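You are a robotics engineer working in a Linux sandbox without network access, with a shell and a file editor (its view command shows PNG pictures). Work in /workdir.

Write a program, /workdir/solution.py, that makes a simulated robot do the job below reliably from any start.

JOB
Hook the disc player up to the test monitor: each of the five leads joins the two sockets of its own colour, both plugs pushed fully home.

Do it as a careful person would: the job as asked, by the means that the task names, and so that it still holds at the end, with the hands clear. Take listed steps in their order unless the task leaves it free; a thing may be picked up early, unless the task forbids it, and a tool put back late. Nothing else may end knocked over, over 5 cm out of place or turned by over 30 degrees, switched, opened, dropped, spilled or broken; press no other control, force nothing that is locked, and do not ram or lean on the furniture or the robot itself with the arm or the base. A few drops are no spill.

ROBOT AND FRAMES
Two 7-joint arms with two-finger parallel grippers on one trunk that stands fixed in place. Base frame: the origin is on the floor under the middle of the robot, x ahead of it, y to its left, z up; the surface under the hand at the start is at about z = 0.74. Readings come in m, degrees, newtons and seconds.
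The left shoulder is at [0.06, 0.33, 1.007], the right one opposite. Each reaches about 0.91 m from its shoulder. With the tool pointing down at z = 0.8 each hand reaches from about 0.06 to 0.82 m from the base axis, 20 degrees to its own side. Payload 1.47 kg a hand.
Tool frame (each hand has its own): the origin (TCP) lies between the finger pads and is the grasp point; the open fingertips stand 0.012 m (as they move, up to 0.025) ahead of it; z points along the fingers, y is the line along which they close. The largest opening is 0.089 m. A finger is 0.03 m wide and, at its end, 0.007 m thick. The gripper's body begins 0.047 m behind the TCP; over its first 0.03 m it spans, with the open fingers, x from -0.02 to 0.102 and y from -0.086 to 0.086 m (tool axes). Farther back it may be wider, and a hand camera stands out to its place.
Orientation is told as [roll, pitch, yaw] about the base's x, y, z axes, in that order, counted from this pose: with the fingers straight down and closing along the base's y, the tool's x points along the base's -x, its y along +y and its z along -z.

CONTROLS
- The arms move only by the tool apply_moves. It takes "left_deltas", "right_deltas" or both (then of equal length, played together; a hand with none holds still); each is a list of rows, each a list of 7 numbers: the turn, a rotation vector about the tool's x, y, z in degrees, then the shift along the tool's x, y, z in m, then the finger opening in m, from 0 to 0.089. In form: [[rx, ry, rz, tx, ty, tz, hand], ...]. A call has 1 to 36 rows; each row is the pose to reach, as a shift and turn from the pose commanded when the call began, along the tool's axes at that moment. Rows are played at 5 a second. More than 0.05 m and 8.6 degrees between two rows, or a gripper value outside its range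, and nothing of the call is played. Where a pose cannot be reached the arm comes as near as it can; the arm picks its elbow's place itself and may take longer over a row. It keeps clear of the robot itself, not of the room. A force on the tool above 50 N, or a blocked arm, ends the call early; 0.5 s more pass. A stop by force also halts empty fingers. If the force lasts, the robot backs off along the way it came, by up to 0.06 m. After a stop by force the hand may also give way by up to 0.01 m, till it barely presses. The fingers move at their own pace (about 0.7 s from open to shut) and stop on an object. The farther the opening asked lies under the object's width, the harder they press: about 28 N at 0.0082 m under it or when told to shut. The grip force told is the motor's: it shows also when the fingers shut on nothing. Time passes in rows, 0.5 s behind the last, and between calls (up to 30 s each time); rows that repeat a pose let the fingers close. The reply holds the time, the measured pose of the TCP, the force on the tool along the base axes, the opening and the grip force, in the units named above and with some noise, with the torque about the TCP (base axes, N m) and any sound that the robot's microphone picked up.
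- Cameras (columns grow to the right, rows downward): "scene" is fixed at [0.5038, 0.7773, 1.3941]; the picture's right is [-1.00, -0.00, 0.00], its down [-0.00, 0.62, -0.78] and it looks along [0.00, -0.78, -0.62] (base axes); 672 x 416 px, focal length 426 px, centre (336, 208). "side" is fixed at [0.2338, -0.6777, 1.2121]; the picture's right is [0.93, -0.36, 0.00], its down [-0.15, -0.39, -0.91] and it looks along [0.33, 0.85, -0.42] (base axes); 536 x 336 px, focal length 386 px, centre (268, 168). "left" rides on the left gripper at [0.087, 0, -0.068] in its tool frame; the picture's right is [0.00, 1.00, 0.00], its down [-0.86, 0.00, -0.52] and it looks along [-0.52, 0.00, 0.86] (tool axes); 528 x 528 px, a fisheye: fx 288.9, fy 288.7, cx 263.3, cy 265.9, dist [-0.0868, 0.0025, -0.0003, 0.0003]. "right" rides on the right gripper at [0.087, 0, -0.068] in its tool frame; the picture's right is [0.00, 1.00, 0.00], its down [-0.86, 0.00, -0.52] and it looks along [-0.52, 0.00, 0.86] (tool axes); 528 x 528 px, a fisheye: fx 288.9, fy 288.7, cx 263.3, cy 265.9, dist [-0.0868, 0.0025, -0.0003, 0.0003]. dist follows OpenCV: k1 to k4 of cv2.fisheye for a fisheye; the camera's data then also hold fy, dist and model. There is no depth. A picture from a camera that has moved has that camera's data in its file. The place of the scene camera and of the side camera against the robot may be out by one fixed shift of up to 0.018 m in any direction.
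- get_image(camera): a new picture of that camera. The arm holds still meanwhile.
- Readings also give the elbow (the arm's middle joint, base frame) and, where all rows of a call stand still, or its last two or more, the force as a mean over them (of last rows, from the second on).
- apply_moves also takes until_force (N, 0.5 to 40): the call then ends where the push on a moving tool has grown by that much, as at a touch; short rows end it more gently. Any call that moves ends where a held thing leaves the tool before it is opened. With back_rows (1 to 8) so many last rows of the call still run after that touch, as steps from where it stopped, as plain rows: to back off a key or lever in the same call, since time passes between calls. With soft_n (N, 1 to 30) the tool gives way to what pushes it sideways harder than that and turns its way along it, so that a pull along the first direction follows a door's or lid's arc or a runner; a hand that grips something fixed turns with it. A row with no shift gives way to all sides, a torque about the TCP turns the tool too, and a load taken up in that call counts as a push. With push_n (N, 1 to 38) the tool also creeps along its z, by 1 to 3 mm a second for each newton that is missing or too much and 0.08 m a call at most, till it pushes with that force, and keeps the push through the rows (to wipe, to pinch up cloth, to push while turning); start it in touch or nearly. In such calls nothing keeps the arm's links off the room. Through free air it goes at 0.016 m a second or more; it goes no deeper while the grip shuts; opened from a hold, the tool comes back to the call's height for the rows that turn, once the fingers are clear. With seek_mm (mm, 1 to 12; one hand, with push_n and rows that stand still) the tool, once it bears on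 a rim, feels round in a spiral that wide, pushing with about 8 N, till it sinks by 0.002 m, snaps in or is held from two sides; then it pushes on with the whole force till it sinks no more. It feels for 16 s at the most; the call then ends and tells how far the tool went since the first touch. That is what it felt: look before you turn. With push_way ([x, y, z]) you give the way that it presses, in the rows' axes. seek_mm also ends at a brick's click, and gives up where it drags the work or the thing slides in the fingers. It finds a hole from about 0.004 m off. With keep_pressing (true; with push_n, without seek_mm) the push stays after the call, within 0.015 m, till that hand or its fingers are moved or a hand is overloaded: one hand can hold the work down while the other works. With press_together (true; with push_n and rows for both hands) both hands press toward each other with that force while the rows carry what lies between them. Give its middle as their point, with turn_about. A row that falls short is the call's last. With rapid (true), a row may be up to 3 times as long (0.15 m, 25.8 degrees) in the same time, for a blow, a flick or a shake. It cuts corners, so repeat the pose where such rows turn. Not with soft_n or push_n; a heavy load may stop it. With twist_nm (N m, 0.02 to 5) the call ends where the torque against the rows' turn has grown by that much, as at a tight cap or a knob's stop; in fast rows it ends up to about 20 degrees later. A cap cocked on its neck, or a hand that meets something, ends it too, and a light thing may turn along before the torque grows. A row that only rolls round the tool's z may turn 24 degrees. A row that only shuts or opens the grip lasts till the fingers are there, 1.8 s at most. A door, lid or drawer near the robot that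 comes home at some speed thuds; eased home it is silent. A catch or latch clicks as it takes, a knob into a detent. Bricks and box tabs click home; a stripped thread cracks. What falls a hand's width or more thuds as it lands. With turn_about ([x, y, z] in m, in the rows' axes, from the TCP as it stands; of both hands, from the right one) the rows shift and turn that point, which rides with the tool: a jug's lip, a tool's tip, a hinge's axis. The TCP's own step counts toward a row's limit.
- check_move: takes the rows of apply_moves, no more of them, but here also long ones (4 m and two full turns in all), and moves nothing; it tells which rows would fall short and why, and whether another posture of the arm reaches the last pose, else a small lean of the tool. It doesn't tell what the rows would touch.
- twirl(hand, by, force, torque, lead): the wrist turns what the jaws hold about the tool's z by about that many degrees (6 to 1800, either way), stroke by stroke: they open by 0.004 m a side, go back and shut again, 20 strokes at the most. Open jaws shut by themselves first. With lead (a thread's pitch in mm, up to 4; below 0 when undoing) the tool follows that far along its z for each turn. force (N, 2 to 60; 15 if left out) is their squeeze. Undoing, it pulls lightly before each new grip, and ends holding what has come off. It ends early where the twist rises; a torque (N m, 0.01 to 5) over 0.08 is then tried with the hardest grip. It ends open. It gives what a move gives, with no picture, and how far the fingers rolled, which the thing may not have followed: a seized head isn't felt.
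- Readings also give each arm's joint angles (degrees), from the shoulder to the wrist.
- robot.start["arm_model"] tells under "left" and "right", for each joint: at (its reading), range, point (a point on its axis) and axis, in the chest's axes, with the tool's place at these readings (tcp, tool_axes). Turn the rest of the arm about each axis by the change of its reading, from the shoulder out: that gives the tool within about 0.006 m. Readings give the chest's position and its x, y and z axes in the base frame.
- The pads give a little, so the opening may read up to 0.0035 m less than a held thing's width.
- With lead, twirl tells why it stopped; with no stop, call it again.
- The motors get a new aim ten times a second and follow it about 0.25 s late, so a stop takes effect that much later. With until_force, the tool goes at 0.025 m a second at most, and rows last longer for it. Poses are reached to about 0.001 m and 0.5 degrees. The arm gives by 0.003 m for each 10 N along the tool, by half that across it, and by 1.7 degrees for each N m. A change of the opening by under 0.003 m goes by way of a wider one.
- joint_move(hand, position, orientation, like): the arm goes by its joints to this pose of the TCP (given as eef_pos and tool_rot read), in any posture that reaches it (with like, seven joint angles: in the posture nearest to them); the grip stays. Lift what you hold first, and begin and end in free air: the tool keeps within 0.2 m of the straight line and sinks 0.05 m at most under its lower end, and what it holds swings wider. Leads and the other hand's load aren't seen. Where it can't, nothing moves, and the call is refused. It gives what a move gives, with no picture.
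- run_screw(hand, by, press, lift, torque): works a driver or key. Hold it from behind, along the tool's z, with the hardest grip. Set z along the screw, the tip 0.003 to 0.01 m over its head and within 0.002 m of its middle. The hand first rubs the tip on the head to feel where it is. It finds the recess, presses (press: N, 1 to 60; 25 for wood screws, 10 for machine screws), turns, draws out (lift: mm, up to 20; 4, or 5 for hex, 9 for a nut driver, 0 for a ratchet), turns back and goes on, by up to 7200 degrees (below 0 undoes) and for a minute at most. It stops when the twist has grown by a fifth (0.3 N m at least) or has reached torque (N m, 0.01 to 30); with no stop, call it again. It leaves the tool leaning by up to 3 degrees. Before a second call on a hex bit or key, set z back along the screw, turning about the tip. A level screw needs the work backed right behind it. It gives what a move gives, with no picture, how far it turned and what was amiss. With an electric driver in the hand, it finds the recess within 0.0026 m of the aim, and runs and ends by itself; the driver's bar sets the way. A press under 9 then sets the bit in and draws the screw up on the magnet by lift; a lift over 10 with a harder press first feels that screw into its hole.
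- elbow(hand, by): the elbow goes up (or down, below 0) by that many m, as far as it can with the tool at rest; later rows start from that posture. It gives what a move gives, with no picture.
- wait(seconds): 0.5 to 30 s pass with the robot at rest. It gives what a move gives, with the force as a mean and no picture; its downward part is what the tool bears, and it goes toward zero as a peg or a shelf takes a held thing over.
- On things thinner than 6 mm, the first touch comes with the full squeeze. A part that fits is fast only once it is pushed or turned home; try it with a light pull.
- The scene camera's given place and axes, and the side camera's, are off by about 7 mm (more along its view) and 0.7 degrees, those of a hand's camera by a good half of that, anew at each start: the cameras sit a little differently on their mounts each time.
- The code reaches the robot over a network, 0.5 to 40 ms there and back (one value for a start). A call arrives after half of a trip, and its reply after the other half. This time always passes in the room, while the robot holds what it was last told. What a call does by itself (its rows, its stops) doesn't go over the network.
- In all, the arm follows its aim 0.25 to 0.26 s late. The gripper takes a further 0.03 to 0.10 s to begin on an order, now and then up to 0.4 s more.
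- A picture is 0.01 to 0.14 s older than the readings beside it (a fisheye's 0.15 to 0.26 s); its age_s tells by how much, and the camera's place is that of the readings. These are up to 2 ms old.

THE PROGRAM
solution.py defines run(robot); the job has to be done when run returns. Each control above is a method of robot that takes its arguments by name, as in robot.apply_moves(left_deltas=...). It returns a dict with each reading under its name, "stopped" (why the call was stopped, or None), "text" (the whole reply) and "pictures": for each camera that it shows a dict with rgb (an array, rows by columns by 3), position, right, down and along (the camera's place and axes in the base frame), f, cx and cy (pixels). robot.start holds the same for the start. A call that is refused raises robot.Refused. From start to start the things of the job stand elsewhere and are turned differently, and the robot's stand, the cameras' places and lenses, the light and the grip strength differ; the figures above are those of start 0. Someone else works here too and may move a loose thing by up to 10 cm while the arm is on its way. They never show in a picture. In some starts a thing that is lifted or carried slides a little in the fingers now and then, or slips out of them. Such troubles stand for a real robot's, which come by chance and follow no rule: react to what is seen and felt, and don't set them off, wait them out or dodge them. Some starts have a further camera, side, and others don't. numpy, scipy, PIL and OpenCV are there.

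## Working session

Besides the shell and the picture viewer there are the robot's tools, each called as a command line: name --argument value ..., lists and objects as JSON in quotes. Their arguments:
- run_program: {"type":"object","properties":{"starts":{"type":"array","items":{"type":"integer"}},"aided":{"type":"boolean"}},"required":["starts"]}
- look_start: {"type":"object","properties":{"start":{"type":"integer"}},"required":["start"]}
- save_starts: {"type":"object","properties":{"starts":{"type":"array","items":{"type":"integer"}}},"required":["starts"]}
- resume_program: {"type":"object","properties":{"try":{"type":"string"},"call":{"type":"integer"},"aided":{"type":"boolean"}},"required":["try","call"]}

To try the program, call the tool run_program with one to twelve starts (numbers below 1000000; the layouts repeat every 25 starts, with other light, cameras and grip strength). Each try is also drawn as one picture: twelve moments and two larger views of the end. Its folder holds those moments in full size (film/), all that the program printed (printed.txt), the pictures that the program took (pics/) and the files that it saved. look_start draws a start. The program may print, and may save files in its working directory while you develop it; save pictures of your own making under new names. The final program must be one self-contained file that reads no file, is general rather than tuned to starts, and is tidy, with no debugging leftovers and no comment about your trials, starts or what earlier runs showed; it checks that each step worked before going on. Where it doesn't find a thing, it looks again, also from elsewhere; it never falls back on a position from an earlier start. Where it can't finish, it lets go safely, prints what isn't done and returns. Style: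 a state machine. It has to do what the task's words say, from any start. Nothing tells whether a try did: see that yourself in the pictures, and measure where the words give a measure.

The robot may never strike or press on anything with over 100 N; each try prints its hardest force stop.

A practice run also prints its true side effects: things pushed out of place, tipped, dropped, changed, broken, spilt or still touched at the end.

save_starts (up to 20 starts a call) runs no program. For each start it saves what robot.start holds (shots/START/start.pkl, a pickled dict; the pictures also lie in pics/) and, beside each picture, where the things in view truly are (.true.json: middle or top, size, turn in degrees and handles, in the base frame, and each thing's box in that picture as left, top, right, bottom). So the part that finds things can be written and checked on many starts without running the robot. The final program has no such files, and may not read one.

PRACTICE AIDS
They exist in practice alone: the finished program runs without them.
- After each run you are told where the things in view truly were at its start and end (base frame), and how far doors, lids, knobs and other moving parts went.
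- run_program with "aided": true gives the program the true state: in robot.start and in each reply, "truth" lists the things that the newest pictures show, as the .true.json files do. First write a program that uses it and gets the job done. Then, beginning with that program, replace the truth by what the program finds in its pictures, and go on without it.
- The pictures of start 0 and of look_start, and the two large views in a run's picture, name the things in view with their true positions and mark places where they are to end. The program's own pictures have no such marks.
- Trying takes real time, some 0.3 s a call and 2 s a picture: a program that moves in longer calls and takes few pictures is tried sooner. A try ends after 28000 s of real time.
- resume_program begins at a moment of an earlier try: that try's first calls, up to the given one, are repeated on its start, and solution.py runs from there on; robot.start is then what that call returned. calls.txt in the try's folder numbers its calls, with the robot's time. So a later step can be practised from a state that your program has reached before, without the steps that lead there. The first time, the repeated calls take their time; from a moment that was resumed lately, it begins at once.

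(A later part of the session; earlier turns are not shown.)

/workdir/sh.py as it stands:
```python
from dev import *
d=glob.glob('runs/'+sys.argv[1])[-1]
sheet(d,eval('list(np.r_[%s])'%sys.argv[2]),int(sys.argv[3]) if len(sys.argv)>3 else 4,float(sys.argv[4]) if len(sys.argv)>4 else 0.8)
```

```bash
cd /workdir; python3 sh.py 009_start36 36,38,39,40,41,42,44,45 4 0.9; sed -n '/^STEP white left/,/GIVE UP blocked/p' runs/009_start36/log.txt | cut -c1-250
```

```text
STEP white left [0.6197 0.3512 0.7469] 54.0 0 -0.0  None
STATE TAKE_PLUG
   #137 t=203.5 apply  l n11 [0.6202, 0.3515, 0.8323] [-0.2, -0.2, 54.1] F[0.17, 0.1, -0.12] w0.0249 
   #138 VIEW 38 left real 475
refined [0.619  0.3618 0.7469] 61.0051 0.6707 by [-0.0008  0.0106  0.    ]
room (0.025, 0.0046)
   #139 t=205.1 apply  l n2 [0.6172, 0.358, 0.8046] [0.1, 0.1, 61.2] F[0.1, 0.9, 0.4] w0.0249 
   #140 t=206.2 apply {'until_force': 8} l n3 [0.6167, 0.3576, 0.7906] [0.0, 0.1, 61.1] F[0.5, -1.0, 0.1] w0.0249 
   #141 t=207.8 apply {'until_force': 6} l n5 [0.6164, 0.3575, 0.7727] [-0.1, 0.1, 61.2] F[0.1, 1.0, 1.9] w0.0246 
   #142 t=208.9 apply  l n3 [0.6165, 0.3576, 0.7699] [0.0, 0.1, 61.1] F[1.78, 0.85, 2.29] w0.0246 
   #143 t=214.8 apply  l n3 [0.6157, 0.3571, 0.7694] [0.0, 0.1, 61.1] F[1.21, 0.28, 1.36] w0.0135 
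STATE CARRY
   #144 t=218.8 apply  l n17 [0.6576, 0.3245, 0.8597] [0.5, 1.0, -2.2] F[-3.34, 4.03, -6.39] w0.0135 
   #145 VIEW 39 left real 558
unit not located
   #146 t=220.5 apply  l n4 [0.6764, 0.3219, 0.8965] [0.2, -0.1, -2.2] F[-3.86, 5.51, -6.77] w0.0135 
   #147 VIEW 40 left real 571
unit not located
   #148 t=222.5 apply  l n5 [0.6537, 0.3211, 0.8503] [-0.4, -0.4, -2.5] F[-3.53, 3.48, -4.41] w0.0135 
   #149 VIEW 41 left real 587
unit not located
   #150 t=224.1 apply  l n3 [0.6619, 0.3184, 0.8693] [-0.4, -0.4, -3.0] F[-0.11, -0.26, 0.19] w0.0001 
GIVE UP lost
   #151 t=225.7 apply  l n3 [0.6619, 0.3185, 0.8692] [-0.4, -0.4, -3.0] F[-0.07, -0.05, -0.14] w0.0201 
   #152 t=227.0 apply  l n4 [0.6625, 0.3179, 0.9342] [-0.4, -0.4, -3.0] F[-0.8, 0.3, -0.4] w0.0201 
STATE PLAN
   #153 t=229.3 apply  l n9 [0.5174, 0.4623, 0.9996] [0.4, -0.1, 0.1] F[-0.61, 0.04, 0.24] w0.0886 r n9 [0.5174, -0.0372, 1.0007] [0.0, 0.0, -0.3] F[0.3, -0.14, 0.12] w0.0887 
   #154 VIEW 42 left real 603
unit moved [0.71   0.3524 0.7726] [0.6919 0.3248 0.7726]
   #155 VIEW 43 right real 605
plugs [('o', [0.551, 0.329], 96.0, 1.0), ('o', [0.663, -0.149], -60.0, 0.99), ('g', [0.537, 0.425], 84.0, 0.99), ('g', [0.475, -0.073], -96.0, 0.99), ('w', [0.631, 0.293], 6.0, 0.87)] missing 0
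STEP white left [0.6308 0.2934 0.7469] 6.0 0 -0.0  None
STATE TAKE_PLUG
   #156 t=234.0 apply  l n9 [0.6316, 0.2921, 0.8354] [-0.3, 0.1, 6.2] F[0.42, 0.31, -0.21] w0.0246 
   #157 VIEW 44 left real 614
refined [0.6268 0.3021 0.7469] -16.0107 0.8536 by [-0.004   0.0087  0.    ]
   #158 t=236.5 apply  l n7 [0.6254, 0.3028, 0.8305] [0.1, 0.0, -16.3] F[-0.14, -0.17, 0.27] w0.0246 
   #159 VIEW 45 left real 622
refined [0.6282 0.2987 0.7469] -7.2687 0.8112 by [ 0.0013 -0.0034  0.    ]
room (0.025, 0.0046)
   #160 t=238.1 apply  l n2 [0.6242, 0.2997, 0.8042] [0.1, 0.0, -7.2] F[-1.2, -0.5, 0.4] w0.0246 
   #161 t=239.3 apply {'until_force': 8} l n3 [0.6231, 0.3002, 0.7918] [0.2, -0.1, -7.2] F[0.3, 0.1, 2.9] w0.0246 
   #162 t=241.0 apply {'until_force': 6} l n6 [0.6237, 0.2988, 0.7841] [0.3, -0.6, -7.2] F[-0.1, 0.4, 4.3] w0.0246 ["stopped in row 6 (left hand): the force on the tool changed by as much as was asked; the commanded pose now lies on the row's line, a
GIVE UP blocked
STEP white left [0.6366 0.3304 0.7446] -4.8732 0.0 0.0 cable Plug(colour='white', at=array([0.60461321, 0.35353387, 0.74692606]), yaw=np.float64(82.22920071005399), score=1.0)
STATE TAKE_CABLE
   #232 t=351.9 apply  l n9 [0.6346, 0.331, 0.8328] [-0.3, 0.2, -4.9] F[-0.18, 0.02, 0.24] w0.0159 
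   #233 VIEW 70 left real 927
GIVE UP no cable
   #234 t=353.5 apply  l n4 [0.6354, 0.3312, 0.8979] [-0.3, -0.1, -5.0] F[-0.3, -0.2, 0.7] w0.0159 
STATE PLAN
   #235 t=355.6 apply  l n8 [0.5081, 0.4469, 0.9975] [-0.1, 0.1, -0.2] F[-0.57, 0.36, 0.06] w0.0889 r n8 [0.5102, -0.0516, 0.998] [0.0, -0.2, 0.1] F[0.22, 0.3, 0.05] w0.0887 
   #236 VIEW 71 left real 932
   #237 VIEW 72 right real 933
plugs [('g', [0.473, -0.073], -96.0, 0.99), ('g', [0.535, 0.425], 84.0, 0.99), ('w', [0.673, 0.325], -12.0, 0.66)] missing 1
   #238 t=359.1 apply  l n7 [0.5903, 0.5614, 0.9608] [0.3, 0.0, 25.3] F[0.54, 0.61, -0.17] w0.0889 r n7 [0.5897, -0.16, 0.9618] [-0.2, -0.1, -25.0] F[0.35, -0.2, -0.06] w0.0889 
   #239 VIEW 73 left real 939
   #240 VIEW 74 right real 941
plugs [('g', [0.473, -0.071], -96.0, 1.0), ('g', [0.535, 0.423], 84.0, 0.99), ('w', [0.671, 0.323], -12.0, 0.68)] missing 1
   #241 t=364.3 apply  l n9 [0.4089, 0.3692, 0.9428] [-0.1, -0.1, 0.0] F[-0.41, -0.14, -0.17] w0.0889 r n9 [0.4074, 0.0313, 0.9412] [0.2, 0.1, -0.3] F[-0.4, 0.2, -0.05] w0.0889 
   #242 VIEW 75 left real 950
   #243 VIEW 76 right real 951
plugs [('g', [0.473, -0.071], -96.0, 1.0), ('g', [0.535, 0.423], 84.0, 0.99), ('w', [0.671, 0.323], -12.0, 0.69)] missing 1
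STEP green right [ 0.4733 -0.0712  0.7469] -96.0 12 15.0  None
STATE TAKE_PLUG
   #244 t=369.1 apply  l n2 [0.4083, 0.4077, 0.943] [-0.1, -0.1, 0.0] F[0.2, 0.4, -1.0] w0.0889 
   #245 t=372.9 apply  r n16 [0.4742, -0.0682, 0.8356] [0.2, -11.8, -95.9] F[-0.08, 0.07, 0.2] w0.0251 
   #246 VIEW 77 right real 964
refined [ 0.4731 -0.0715  0.7469] -97.3462 0.939 by [-0.0003 -0.0003  0.    ]
room (0.025, 0.0012)
   #247 t=374.3 apply  r n2 [0.4749, -0.0613, 0.8034] [0.0, -12.5, -97.2] F[-0.2, -0.1, 1.0] w0.0251 
   #248 t=375.4 apply {'until_force': 8} r n3 [0.4736, -0.0608, 0.7897] [0.0, -12.5, -97.1] F[-0.4, -0.9, 0.4] w0.0251 
   #249 t=377.0 apply {'until_force': 6} r n5 [0.4748, -0.061, 0.7707] [0.0, -12.5, -97.1] F[0.8, -0.5, 0.5] w0.0251 
   #250 t=378.1 apply  r n3 [0.4746, -0.0607, 0.7696] [0.1, -12.5, -97.1] F[0.43, 0.26, 0.03] w0.0251 
   #251 t=379.5 apply  r n3 [0.4746, -0.0607, 0.7697] [0.1, -12.5, -97.1] F[-0.02, -0.01, 0.21] w0.0127 
STATE CARRY
   #252 t=384.2 apply  r n21 [0.6353, 0.1016, 0.8657] [15.5, -11.6, -7.7] F[0.07, -0.24, -0.11] w0.0127 
   #253 VIEW 78 right real 987
unit [0.6853 0.075  0.7726] -3.9945 by [-0.0005  0.0013  0.    ]
STATE INSERT
   #254 t=385.5 apply  r n3 [0.6333, 0.1073, 0.8192] [15.4, -11.6, -7.1] F[-0.8, 0.0, 0.3] w0.0127 
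   #255 t=387.1 apply {'until_force': 8} r n5 [0.6365, 0.1053, 0.796] [15.4, -11.6, -7.1] F[0.0, 0.0, -0.4] w0.0127 
   #256 t=388.4 apply  r n4 [0.6477, 0.1051, 0.795] [15.4, -11.5, -7.1] F[-0.1, -0.5, -0.4] w0.0127 
aimed [-1.5099  0.4948  0.0085]
   #257 t=391.6 apply {'until_force': 6} r n13 [0.6568, 0.1047, 0.7951] [15.3, -11.3, -6.9] F[-4.3, -0.2, 1.0] w0.0127 
pushed [ 7.4965  0.8153 -0.037 ]
   #258 t=393.1 apply  r n5 [0.6582, 0.1048, 0.7948] [15.2, -11.1, -6.9] F[-9.0, -1.7, 2.9] w0.0127 
   #259 t=394.7 apply  r n5 [0.6627, 0.1044, 0.7944] [15.2, -11.1, -6.8] F[-9.5, -2.2, 2.4] w0.0127 ['heard: snap']
   #260 t=395.8 apply  r n3 [0.6629, 0.1045, 0.7944] [15.0, -10.9, -6.8] F[-13.4, -4.7, 4.0] w0.0127 
home 0.0134 [-13.4  -4.7   4. ]
STATE RELEASE
   #261 t=396.6 apply  r n1 [0.6628, 0.1044, 0.7942] [15.3, -11.1, -6.8] F[-3.9, 0.9, 0.0] w0.0127 
   #262 t=398.3 apply  r n3 [0.6627, 0.1044, 0.7943] [15.3, -11.1, -6.7] F[-0.11, 0.05, -0.03] w0.0228 
   #263 t=400.1 apply  r n6 [0.6539, 0.0877, 0.8563] [15.4, -11.3, -7.2] F[-0.2, 0.05, 0.17] w0.0228 
   #264 VIEW 79 right real 1032
seated green [ 0.37  0.2  -0.19] 0.96
empty? green 0 6
STATE PLAN
   #265 t=402.8 apply  l n9 [0.5081, 0.4482, 0.9994] [-0.1, -0.1, 0.0] F[0.15, -0.21, 0.07] w0.0889 r n9 [0.5076, -0.0501, 1.0003] [-0.3, -0.1, 0.1] F[-0.65, -0.01, 0.34] w0.0883 
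   #266 VIEW 80 left real 1038
   #267 VIEW 81 right real 1040
unit moved [0.6854 0.0749 0.7726] [0.6862 0.0736 0.7726]
plugs [('g', [0.548, 0.471], 66.0, 1.0), ('w', [0.674, 0.325], -12.0, 0.69)] missing 1
   #268 t=406.4 apply  l n7 [0.5913, 0.5591, 0.9609] [0.0, 0.0, 24.8] F[0.22, 0.5, 0.02] w0.0889 r n7 [0.5888, -0.1624, 0.9613] [0.2, 0.3, -25.2] F[0.34, -0.08, -0.14] w0.0883 
   #269 VIEW 82 left real 1046
   #270 VIEW 83 right real 1047
plugs [('g', [0.548, 0.471], 66.0, 1.0), ('w', [0.67, 0.323], -12.0, 0.69)] missing 1
   #271 t=411.5 apply  l n9 [0.4092, 0.3695, 0.9419] [0.0, 0.3, 0.4] F[-0.34, -0.21, -0.07] w0.0889 r n9 [0.4112, 0.0294, 0.9399] [-0.1, -0.4, 0.0] F[-0.07, 0.53, -0.3] w0.0883 
   #272 VIEW 84 left real 1056
   #273 VIEW 85 right real 1058
plugs [('g', [0.548, 0.471], 66.0, 1.0), ('w', [0.67, 0.323], -12.0, 0.69)] missing 1
STEP green left [0.5475 0.4709 0.7469] 66.0 0 0.0  None
STATE TAKE_PLUG
   #274 t=417.6 apply  l n12 [0.5481, 0.4695, 0.8323] [-0.3, -0.1, 65.7] F[0.32, -0.03, 0.07] w0.0250 
   #275 VIEW 86 left real 1068
refined [0.5465 0.4708 0.7469] 67.1821 0.9424 by [-0.0011 -0.0001  0.    ]
room (0.025, 0.0012)
   #276 t=419.5 apply  l n2 [0.5456, 0.4656, 0.801] [-0.1, 0.1, 67.1] F[-0.4, -0.8, 0.2] w0.0250 
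   #277 t=420.7 apply {'until_force': 8} l n3 [0.5436, 0.4669, 0.7865] [-0.1, 0.1, 67.1] F[-0.2, -0.1, 0.1] w0.0250 
   #278 t=422.0 apply {'until_force': 6} l n4 [0.5448, 0.4665, 0.7714] [-0.1, 0.1, 67.1] F[0.5, -0.1, -0.7] w0.0250 
   #279 t=423.4 apply  l n4 [0.5448, 0.4663, 0.7665] [-0.1, 0.1, 67.1] F[0.47, 0.04, -0.12] w0.0250 
   #280 t=424.7 apply  l n3 [0.5448, 0.4664, 0.7665] [-0.1, 0.1, 67.1] F[-0.24, 0.07, -0.09] w0.0126 
STATE CARRY
   #281 t=428.4 apply  l n16 [0.6373, 0.3812, 0.8606] [0.1, 0.1, 8.0] F[0.36, 0.29, -0.46] w0.0126 
   #282 VIEW 87 left real 1097
unit [0.693  0.3237 0.7726] 8.0469 by [ 0.0002 -0.0004  0.    ]
STATE INSERT
   #283 t=429.8 apply  l n3 [0.6361, 0.3837, 0.8182] [0.1, 0.1, 8.0] F[0.6, 0.2, 0.1] w0.0126 
   #284 t=431.6 apply {'until_force': 8} l n6 [0.6399, 0.3822, 0.7921] [0.1, 0.1, 8.0] F[-0.5, 0.0, 0.4] w0.0126 
   #285 t=432.9 apply  l n4 [0.6486, 0.3849, 0.7929] [0.1, 0.1, 8.0] F[0.8, -0.3, 0.3] w0.0126 
aimed [-3.2285  0.817   0.7003]
   #286 t=436.5 apply {'until_force': 6} l n15 [0.6597, 0.3845, 0.7923] [0.0, 0.1, 8.0] F[0.9, -0.8, -0.3] w0.0126 ["stopped in row 15 (left hand): the force on the tool changed by as much as was asked; the commanded pose now lies on the row's line, 
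pushed [ 7.7062 -1.1669  0.1003]
   #287 t=437.8 apply  l n4 [0.6602, 0.3846, 0.7925] [0.1, 0.5, 7.9] F[-7.5, -0.8, 2.6] w0.0126 
   #288 t=439.2 apply  l n4 [0.664, 0.3852, 0.7926] [0.1, 0.5, 7.9] F[-7.9, -0.6, 2.2] w0.0126 ['heard: snap']
   #289 t=440.3 apply  l n3 [0.6654, 0.3855, 0.7926] [0.1, 0.6, 7.9] F[-9.9, -1.1, 2.9] w0.0126 
home 0.0133 [-9.9 -1.1  2.9]
STATE RELEASE
   #290 t=441.0 apply  l n1 [0.6654, 0.3855, 0.7925] [0.1, 0.4, 7.9] F[-4.4, -1.8, 1.2] w0.0126 
   #291 t=442.8 apply  l n3 [0.6654, 0.3855, 0.7926] [0.1, 0.4, 7.9] F[-0.11, 0.06, -0.04] w0.0227 
   #292 t=444.6 apply  l n6 [0.6666, 0.3859, 0.8575] [-0.1, -0.2, 8.2] F[-0.25, 0.07, 0.5] w0.0227 
   #293 VIEW 88 left real 1149
seated green [-0.54  0.07  0.17] 0.97
empty? green 1 7
STATE PLAN
   #294 t=447.4 apply  l n9 [0.5106, 0.4474, 1.0012] [0.3, 0.0, 0.0] F[-0.8, 0.07, 0.06] w0.0886 r n9 [0.5098, -0.0497, 1.0016] [0.0, 0.0, -0.1] F[0.05, 0.01, -0.22] w0.0883 
   #295 VIEW 89 left real 1155
   #296 VIEW 90 right real 1157
unit not located
plugs [('w', [0.673, 0.325], -12.0, 0.67)] missing 1
   #297 t=450.9 apply  l n7 [0.5886, 0.56, 0.9583] [0.1, 0.2, 24.9] F[0.18, 0.44, -0.34] w0.0886 r n7 [0.59, -0.1629, 0.9591] [0.0, 0.1, -24.8] F[0.52, -0.08, 0.06] w0.0883 
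   #298 VIEW 91 left real 1163
   #299 VIEW 92 right real 1164
plugs [('w', [0.671, 0.323], -12.0, 0.66)] missing 1
   #300 t=455.6 apply  l n9 [0.4117, 0.37, 0.943] [-0.2, -0.2, 0.1] F[-0.44, -0.34, 0.05] w0.0886 r n9 [0.4116, 0.0288, 0.941] [-0.3, -0.1, -0.4] F[-0.42, 0.21, -0.14] w0.0883 
   #301 VIEW 93 left real 1172
   #302 VIEW 94 right real 1173
plugs [('w', [0.671, 0.323], -12.0, 0.66)] missing 1
STEP white left [0.6119 0.557  0.7446] -6.5377 0.0 0.0 cable Plug(colour='white', at=array([0.5791259 , 0.18796976, 0.74692606]), yaw=np.float64(85.17040196124657), score=1.0)
STATE TAKE_CABLE
   #303 t=460.8 apply  r n5 [0.4101, -0.113, 0.9401] [0.0, 0.1, -0.1] F[-0.1, 0.0, -0.4] w0.0883 
   #304 t=463.4 apply  l n10 [0.6106, 0.556, 0.8293] [-0.2, -0.1, -6.5] F[0.09, -0.28, 0.26] w0.0156 
   #305 VIEW 95 left real 1186
GIVE UP no cable
   #306 t=464.9 apply  l n4 [0.6111, 0.5566, 0.8956] [-0.2, -0.1, -6.4] F[0.1, 0.2, -0.2] w0.0156 
STATE PLAN
   #307 t=467.0 apply  l n8 [0.5092, 0.4468, 1.0024] [0.1, 0.4, -0.4] F[-0.49, -0.48, 0.05] w0.0884 r n8 [0.5095, -0.0492, 1.0005] [0.1, -0.1, -0.1] F[-0.13, 0.03, 0.0] w0.0883 
   #308 VIEW 96 left real 1191
unit not located
   #309 VIEW 97 right real 1193
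unit moved [0.6862 0.0736 0.7726] [0.686  0.0739 0.7726]
plugs [('w', [0.673, 0.325], -12.0, 0.65)] missing 1
   #310 t=470.8 apply  l n7 [0.5906, 0.5577, 0.9591] [0.0, -0.2, 25.2] F[0.24, 0.44, -0.34] w0.0884 r n7 [0.5905, -0.1619, 0.9625] [0.0, 0.0, -24.8] F[0.19, -0.17, 0.02] w0.0883 
   #311 VIEW 98 left real 1198
   #312 VIEW 99 right real 1200
plugs [('w', [0.673, 0.323], -12.0, 0.61)] missing 1
   #313 t=475.2 apply  l n9 [0.4079, 0.372, 0.9417] [0.0, 0.1, 0.2] F[-0.66, -0.31, -0.15] w0.0884 r n9 [0.411, 0.0287, 0.9389] [-0.1, -0.1, -0.3] F[-0.16, 0.32, -0.01] w0.0883 
   #314 VIEW 100 left real 1206
   #315 VIEW 101 right real 1208
plugs [('w', [0.673, 0.323], -12.0, 0.61)] missing 1
STATE CHECK
   #316 t=481.4 apply  l n10 [0.658, 0.319, 0.8557] [0.0, -0.1, -0.2] F[-1.4, 0.2, 0.6] w0.0884 r n10 [0.6518, 0.0747, 0.8609] [0.2, 0.0, 0.2] F[-0.7, 0.2, -0.3] w0.0883 ['right hand out of reach, approached as far as the arm can: row 6 (row 6: the a
   #317 VIEW 102 left real 1218
seated red [0.13 0.09 0.26] 0.97
empty? red 0 6
seated green [-0.2   0.93  0.69] 0.96
empty? green 1 7
seated orange [-0.41 -0.48 -0.7 ] 0.96
empty? orange 1 6
seated blue [-1.19  0.17  0.6 ] 0.93
empty? blue 0 6
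   #318 VIEW 103 right real 1222
seated orange [-0.38 -0.01  0.16] 0.96
empty? orange 0 6
seated red [-1.04 -0.21 -0.62] 0.96
empty? red 1 7
seated white [-2.89  0.94  0.5 ] 0.9
empty? white 1 6
seated green [ 0.32  0.09 -0.16] 0.96
empty? green 0 6
seated blue [ 0.4  -0.47 -0.05] 0.95
empty? blue 2 7
STATE PLAN
   #319 t=487.4 apply  l n9 [0.5071, 0.4486, 1.0045] [0.0, 0.0, -0.2] F[-0.31, 0.06, -0.05] w0.0884 r n9 [0.5098, -0.0496, 0.9987] [-0.1, -0.1, 0.1] F[-0.18, 0.02, 0.23] w0.0883 
   #320 VIEW 104 left real 1229
unit moved [0.6934 0.3236 0.7726] [0.6928 0.3242 0.7726]
   #321 VIEW 105 right real 1231
unit not located
plugs [('w', [0.673, 0.325], -12.0, 0.69)] missing 1
   #322 t=491.8 apply  l n7 [0.589, 0.5612, 0.9598] [0.0, -0.2, 25.2] F[0.25, 0.26, -0.47] w0.0884 r n7 [0.5857, -0.1595, 0.9618] [-0.2, 0.0, -24.9] F[0.03, -0.14, 0.08] w0.0883 
   #323 VIEW 106 left real 1239
   #324 VIEW 107 right real 1240
plugs [('w', [0.673, 0.325], -6.0, 0.64)] missing 1
   #325 t=496.4 apply  l n9 [0.4102, 0.3677, 0.9409] [0.0, 0.2, 0.0] F[-0.42, -0.65, 0.02] w0.0884 r n9 [0.411, 0.0321, 0.9406] [0.1, 0.0, -0.3] F[-0.26, 0.26, -0.27] w0.0883 
   #326 VIEW 108 left real 1248
   #327 VIEW 109 right real 1250
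plugs [('w', [0.673, 0.325], -6.0, 0.64)] missing 1
STATE CHECK
   #328 t=503.0 apply  l n10 [0.6634, 0.3207, 0.8586] [0.0, 0.1, 0.0] F[0.17, -0.01, -0.07] w0.0884 r n10 [0.653, 0.075, 0.8568] [0.2, -0.1, 0.2] F[-0.02, -0.18, 0.24] w0.0883 
   #329 VIEW 110 left real 1261
seated red [0.23 0.16 0.26] 0.97
empty? red 0 6
seated green [-0.65  0.84  0.48] 0.97
empty? green 1 6
seated orange [-0.4  -0.45 -0.71] 0.96
empty? orange 1 6
seated blue [-1.34  0.23  0.66] 0.94
empty? blue 0 6
   #330 VIEW 111 right real 1265
seated orange [0.03 0.13 0.24] 0.96
empty? orange 0 6
seated red [-0.7  -0.14 -0.46] 0.96
empty? red 0 6
seated white [-2.3   0.79  0.36] 0.93
empty? white 1 6
seated green [ 0.56  0.19 -0.15] 0.96
empty? green 0 6
seated blue [ 0.15 -0.57 -0.25] 0.96
empty? blue 0 6
   #331 t=508.0 apply  l n10 [0.5086, 0.4481, 0.999] [-0.2, 0.0, 0.1] F[-0.5, 0.07, 0.28] w0.0884 r n10 [0.5116, -0.0501, 1.003] [0.0, 0.0, 0.2] F[-0.07, -0.05, 0.05] w0.0883 
```

View /workdir/v/a.png

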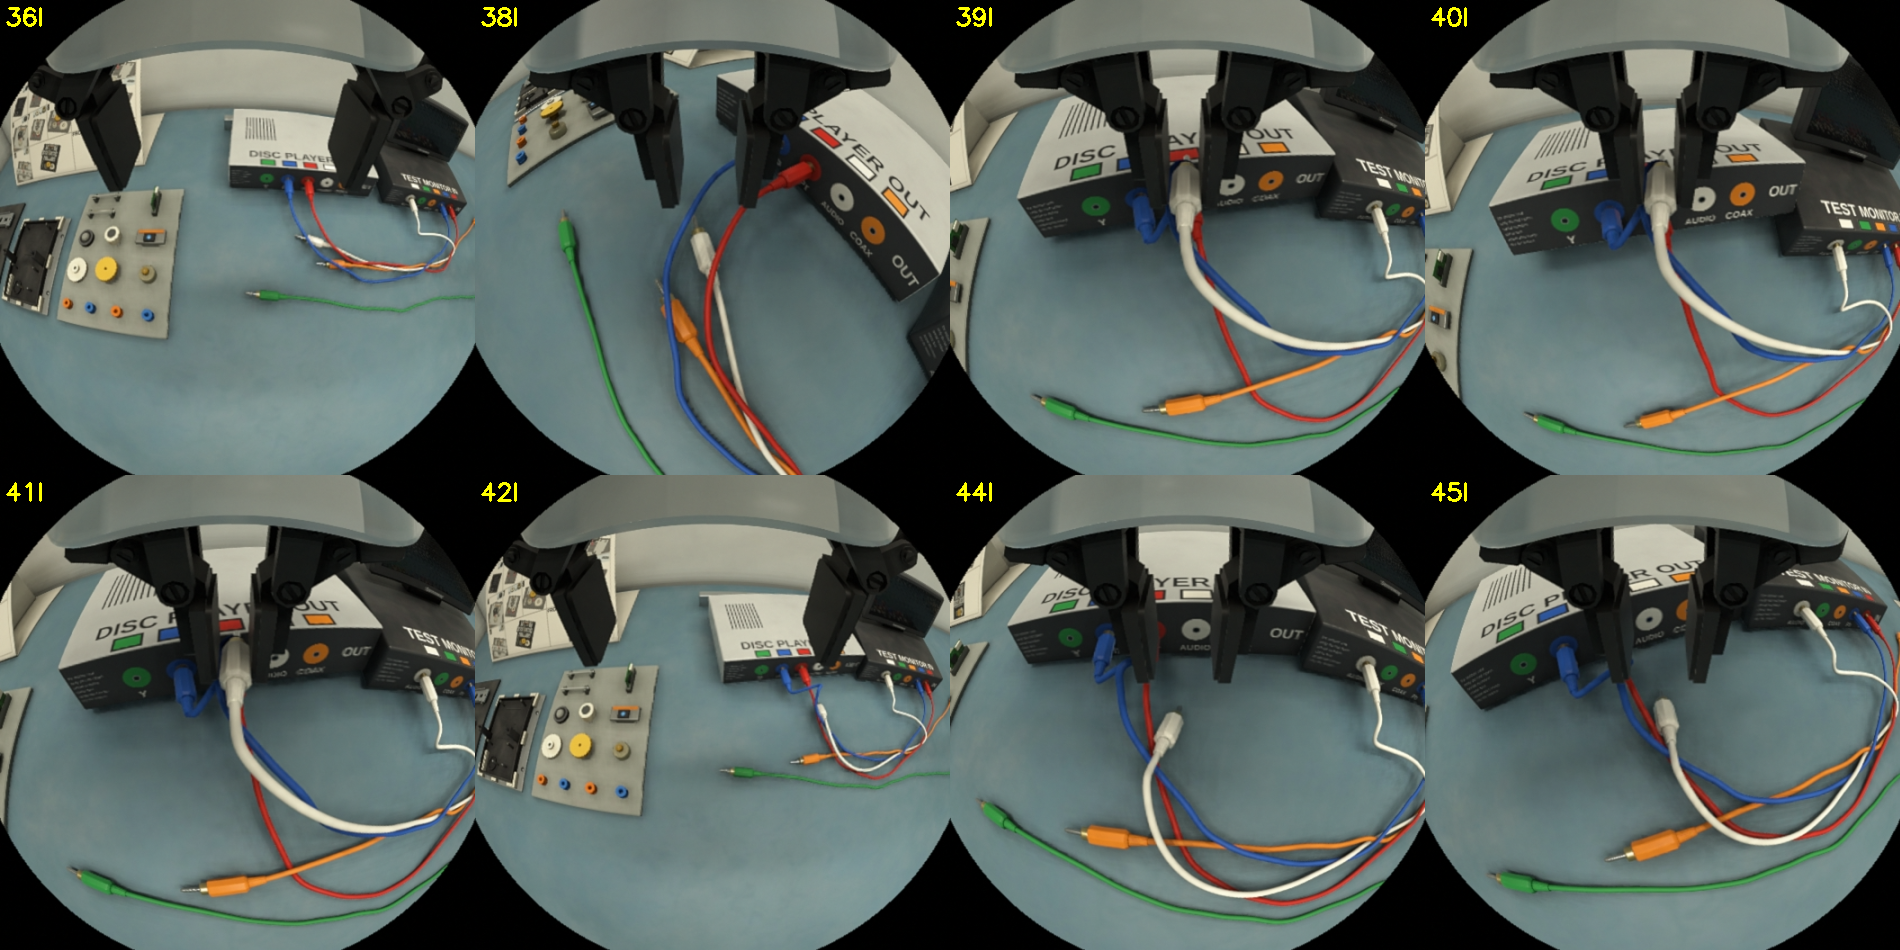

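```bash
cd /workdir && ls && wc -l src/*.py && cat src/a_geometry.py src/c_rig.py
```

```text
ba0.py
build.py
cam.py
col.py
dev.py
devlog.py
lg.py
lib0.py
lst.py
mont.py
pics
runs
sh.py
shots
solution.py
src
start0
t1.py
t10.py
t11.py
t12.py
t13.py
t14.py
t2.py
t3.py
t4.py
t5.py
t6.py
t7.py
t8.py
t9.py
v
x1.py
x2.py
  175 src/a_geometry.py
  459 src/b_vision.py
   71 src/c_rig.py
  231 src/d_plan.py
  494 src/e_job.py
 1430 total
"""Hook a disc player up to a test monitor with five phono leads.

The left hand serves the left unit and the right hand the right one, one plug
at a time.  Everything is found in the pictures of the two hand cameras, which
are first calibrated on the rows of sockets.  Job is the state machine.
Lengths are in metres, angles in degrees, places in the base frame.
"""
from collections import Counter
from dataclasses import dataclass, field
from enum import Enum
from functools import cached_property

import cv2
import numpy as np
from scipy import ndimage
from scipy.optimize import least_squares, linear_sum_assignment, minimize
from scipy.spatial.transform import Rotation

HANDS = ("left", "right")
SIDE = {"left": 1, "right": -1}
COLOURS = ("red", "orange", "green", "blue", "white")
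UP = np.array([0.0, 0.0, 1.0])
TOOL_DOWN = np.diag([-1.0, 1.0, -1.0])
BENCH_GUESS = 0.74

# A plug, along its axis from its middle toward the pin: (station, radius).
BOOT = ((-0.0275, 0.0026), (-0.0155, 0.0041))
BODY = ((-0.0155, 0.0052), (-0.0140, 0.0065), (0.0090, 0.0065), (0.0105, 0.0052))
STUB = ((-0.0360, 0.0020), (-0.0275, 0.0020))
PIN_TIP = 0.0275
PIN_LENGTH = 0.012
PLUG_RADIUS = 0.0063
CABLE_RADIUS = 0.002
CABLE_LENGTH = 0.45

# A unit: its row of sockets, its case, and the screen that the monitor carries.
SOCKET_PITCH = 0.033
SOCKET_HEIGHT = 0.032
DISC_RADIUS = 0.01065
CASE = ((0.0, 0.17), (-0.125, 0.125), (-SOCKET_HEIGHT, 0.026))
SCREEN = ((0.10, 0.14), (-0.10, 0.10), (0.026, 0.18))

# The gripper, nearly shut.
FINGER_TIP = 0.0253
FINGER_HALF_WIDTH = 0.015
FINGER_THICKNESS = 0.007
WIDE_OPEN = 0.089
OPEN_END, OPEN_SIDE = 0.0101, 0.0519  # the corner of a wide open finger, along z and y


def heading(yaw):
    """The level unit vector at this yaw."""
    return np.array([np.cos(np.radians(yaw)), np.sin(np.radians(yaw)), 0.0])


def yaw_of(vector):
    return float(np.degrees(np.arctan2(vector[1], vector[0])))


def wrap(angle, about=0.0):
    return (angle - about + 180.0) % 360.0 - 180.0 + about


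def norm(vector):
    return float(np.linalg.norm(vector))


def corners(box):
    return np.array([[x, y, z] for x in box[0] for y in box[1] for z in box[2]])


@dataclass
class Pose:
    """A tool pose.  The fingers lean toward the yaw, then roll about it."""
    at: np.ndarray
    yaw: float = 0.0
    lean: float = 0.0
    roll: float = 0.0

    @classmethod
    def from_axes(cls, at, axes, near_yaw=0.0):
        yaw, roll, pitch = Rotation.from_matrix(axes @ TOOL_DOWN).as_euler("ZXY", degrees=True)
        return cls(np.array(at, float), wrap(yaw, near_yaw), -pitch, roll)

    @property
    def axes(self):
        turn = Rotation.from_euler("ZXY", [self.yaw, self.roll, -self.lean], degrees=True)
        return turn.as_matrix() @ TOOL_DOWN

    @property
    def angles(self):
        return np.array([self.yaw, self.lean, self.roll])

    def shifted(self, by):
        return Pose(self.at + by, *self.angles)

    def at_height(self, z):
        return self.shifted((z - self.at[2]) * UP)

    def toward(self, other, part):
        return Pose(self.at + part * (other.at - self.at),
                    *(self.angles + part * (other.angles - self.angles)))

    def to_base(self, points):
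        return self.at + np.asarray(points) @ self.axes.T

    def to_tool(self, points):
        return (np.asarray(points) - self.at) @ self.axes


@dataclass
class Unit:
    """The player or the monitor: the middle socket's place and the way in."""
    centre: np.ndarray
    yaw: float
    colours: tuple
    has_screen: bool = False
    plugged: set = field(default_factory=set)

    @property
    def inward(self):
        return heading(self.yaw)

    @property
    def frame(self):
        return np.array([heading(self.yaw), heading(self.yaw + 90), UP])

    @property
    def sockets(self):
        return self.centre + np.outer(np.arange(-2, 3) * SOCKET_PITCH, self.frame[1])

    @property
    def boxes(self):
        return (CASE, SCREEN) if self.has_screen else (CASE,)

    def socket(self, colour):
        return self.sockets[self.colours.index(colour)]

    def seat(self, colour):
        """Where the middle of a plug is when it is home."""
        return self.socket(colour) - (PIN_TIP - PIN_LENGTH) * self.inward

    def distance(self, points):
        """How far the points are from the unit."""
        local = (np.asarray(points) - self.centre) @ self.frame.T
        gaps = [np.linalg.norm(local - np.clip(local, *np.array(box).T), axis=-1) for box in self.boxes]
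        return np.min(gaps, axis=0)


@dataclass
class Plug:
    colour: str
    at: np.ndarray
    yaw: float
    score: float = 1.0

    @property
    def axis(self):
        return heading(self.yaw)


def plug_rings(at, axis, profile):
    """Points on the surface of one part of a plug."""
    across = np.cross(UP, axis) / norm(np.cross(UP, axis))
    angle = np.linspace(0, 2 * np.pi, 16, endpoint=False)
    ring = np.outer(np.cos(angle), across) + np.outer(np.sin(angle), np.cross(axis, across))
    return np.concatenate([at + station * axis + radius * ring for station, radius in profile])


def finger_tip(opening):
    """How far the fingertips stand ahead of the TCP at this opening."""
    return float(np.interp(opening, [0.0, 0.012, 0.025, 0.04, 0.065, WIDE_OPEN],
                           [0.0245, FINGER_TIP, FINGER_TIP, 0.0242, 0.020, 0.0124]))


# ---------------------------------------------------------------- arms

class Rig:
    """The two arms and their cameras, with the newest readings."""
    MOST_ROWS = 36

    def __init__(self, robot):
        self.robot, self.reading = robot, robot.start
        self.mount = {hand: np.zeros(6) for hand in HANDS}
        self.asked = {hand: min(self.opening(hand), WIDE_OPEN) for hand in HANDS}

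    def pose(self, hand):
        turn = Rotation.from_euler("xyz", self.reading[f"{hand}_tool_rot"], degrees=True)
        return Pose.from_axes(self.reading[f"{hand}_eef_pos"], turn.as_matrix() @ TOOL_DOWN, 85 * SIDE[hand])

    def opening(self, hand):
        return float(self.reading[f"{hand}_width"])

    def force(self, hand):
        return np.array(self.reading.get(f"{hand}_mean force", self.reading[f"{hand}_force"]), float)

    def heard(self, sound):
        return any(line.startswith("heard") and sound in line for line in self.reading["text"].splitlines())

    def look(self, hand):
        picture = self.robot.get_image(camera=hand)["pictures"][hand]
        return View(picture, self.pose(hand), self.opening(hand), self.mount[hand])

    def play(self, paths, **options):
        """Run each hand through its poses, a row for each.  False if the robot stopped on the way."""
        for first in range(0, max(map(len, paths.values())), self.MOST_ROWS):
            rows = {}
            for hand, poses in paths.items():
                now = self.pose(hand)
                rows[f"{hand}_deltas"] = [
                    [*Rotation.from_matrix(now.axes.T @ pose.axes).as_rotvec(degrees=True).tolist(),
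                     *now.to_tool(pose.at).tolist(), self.asked[hand]]
                    for pose in poses[first:first + self.MOST_ROWS]]
            self.reading = self.robot.apply_moves(**rows, **options)
            if self.reading["stopped"]:
                return False
        return True

    def move_both(self, ways, step=0.045, hold=0, **options):
        """Take each hand through its waypoints in straight lines, then stand for some rows."""
        paths = {}
        for hand, waypoints in ways.items():
            poses = [self.pose(hand)]
            for goal in waypoints:
                start = poses[-1]
                count = int(np.ceil(max(norm(goal.at - start.at) / step, norm(goal.angles - start.angles) / 7.5, 1)))
                poses += [start.toward(goal, (k + 1) / count) for k in range(count)]
            paths[hand] = poses[1:]
        length = max(map(len, paths.values())) + hold
        return self.play({hand: poses + poses[-1:] * (length - len(poses)) for hand, poses in paths.items()}, **options)

    def move(self, hand, *waypoints, **options):
        return self.move_both({hand: waypoints}, **options)

    def shift(self, hand, by, **options):
        return self.move(hand, self.pose(hand).shifted(by), **options)

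    def aim(self, hand, point, place, **options):
        """Shift the tool so that a point in its frame comes to a place."""
        return self.shift(hand, place - self.pose(hand).to_base(point), **options)

    def grip(self, hand, opening):
        self.asked[hand] = opening
        self.play({hand: [self.pose(hand)] * 3})
```

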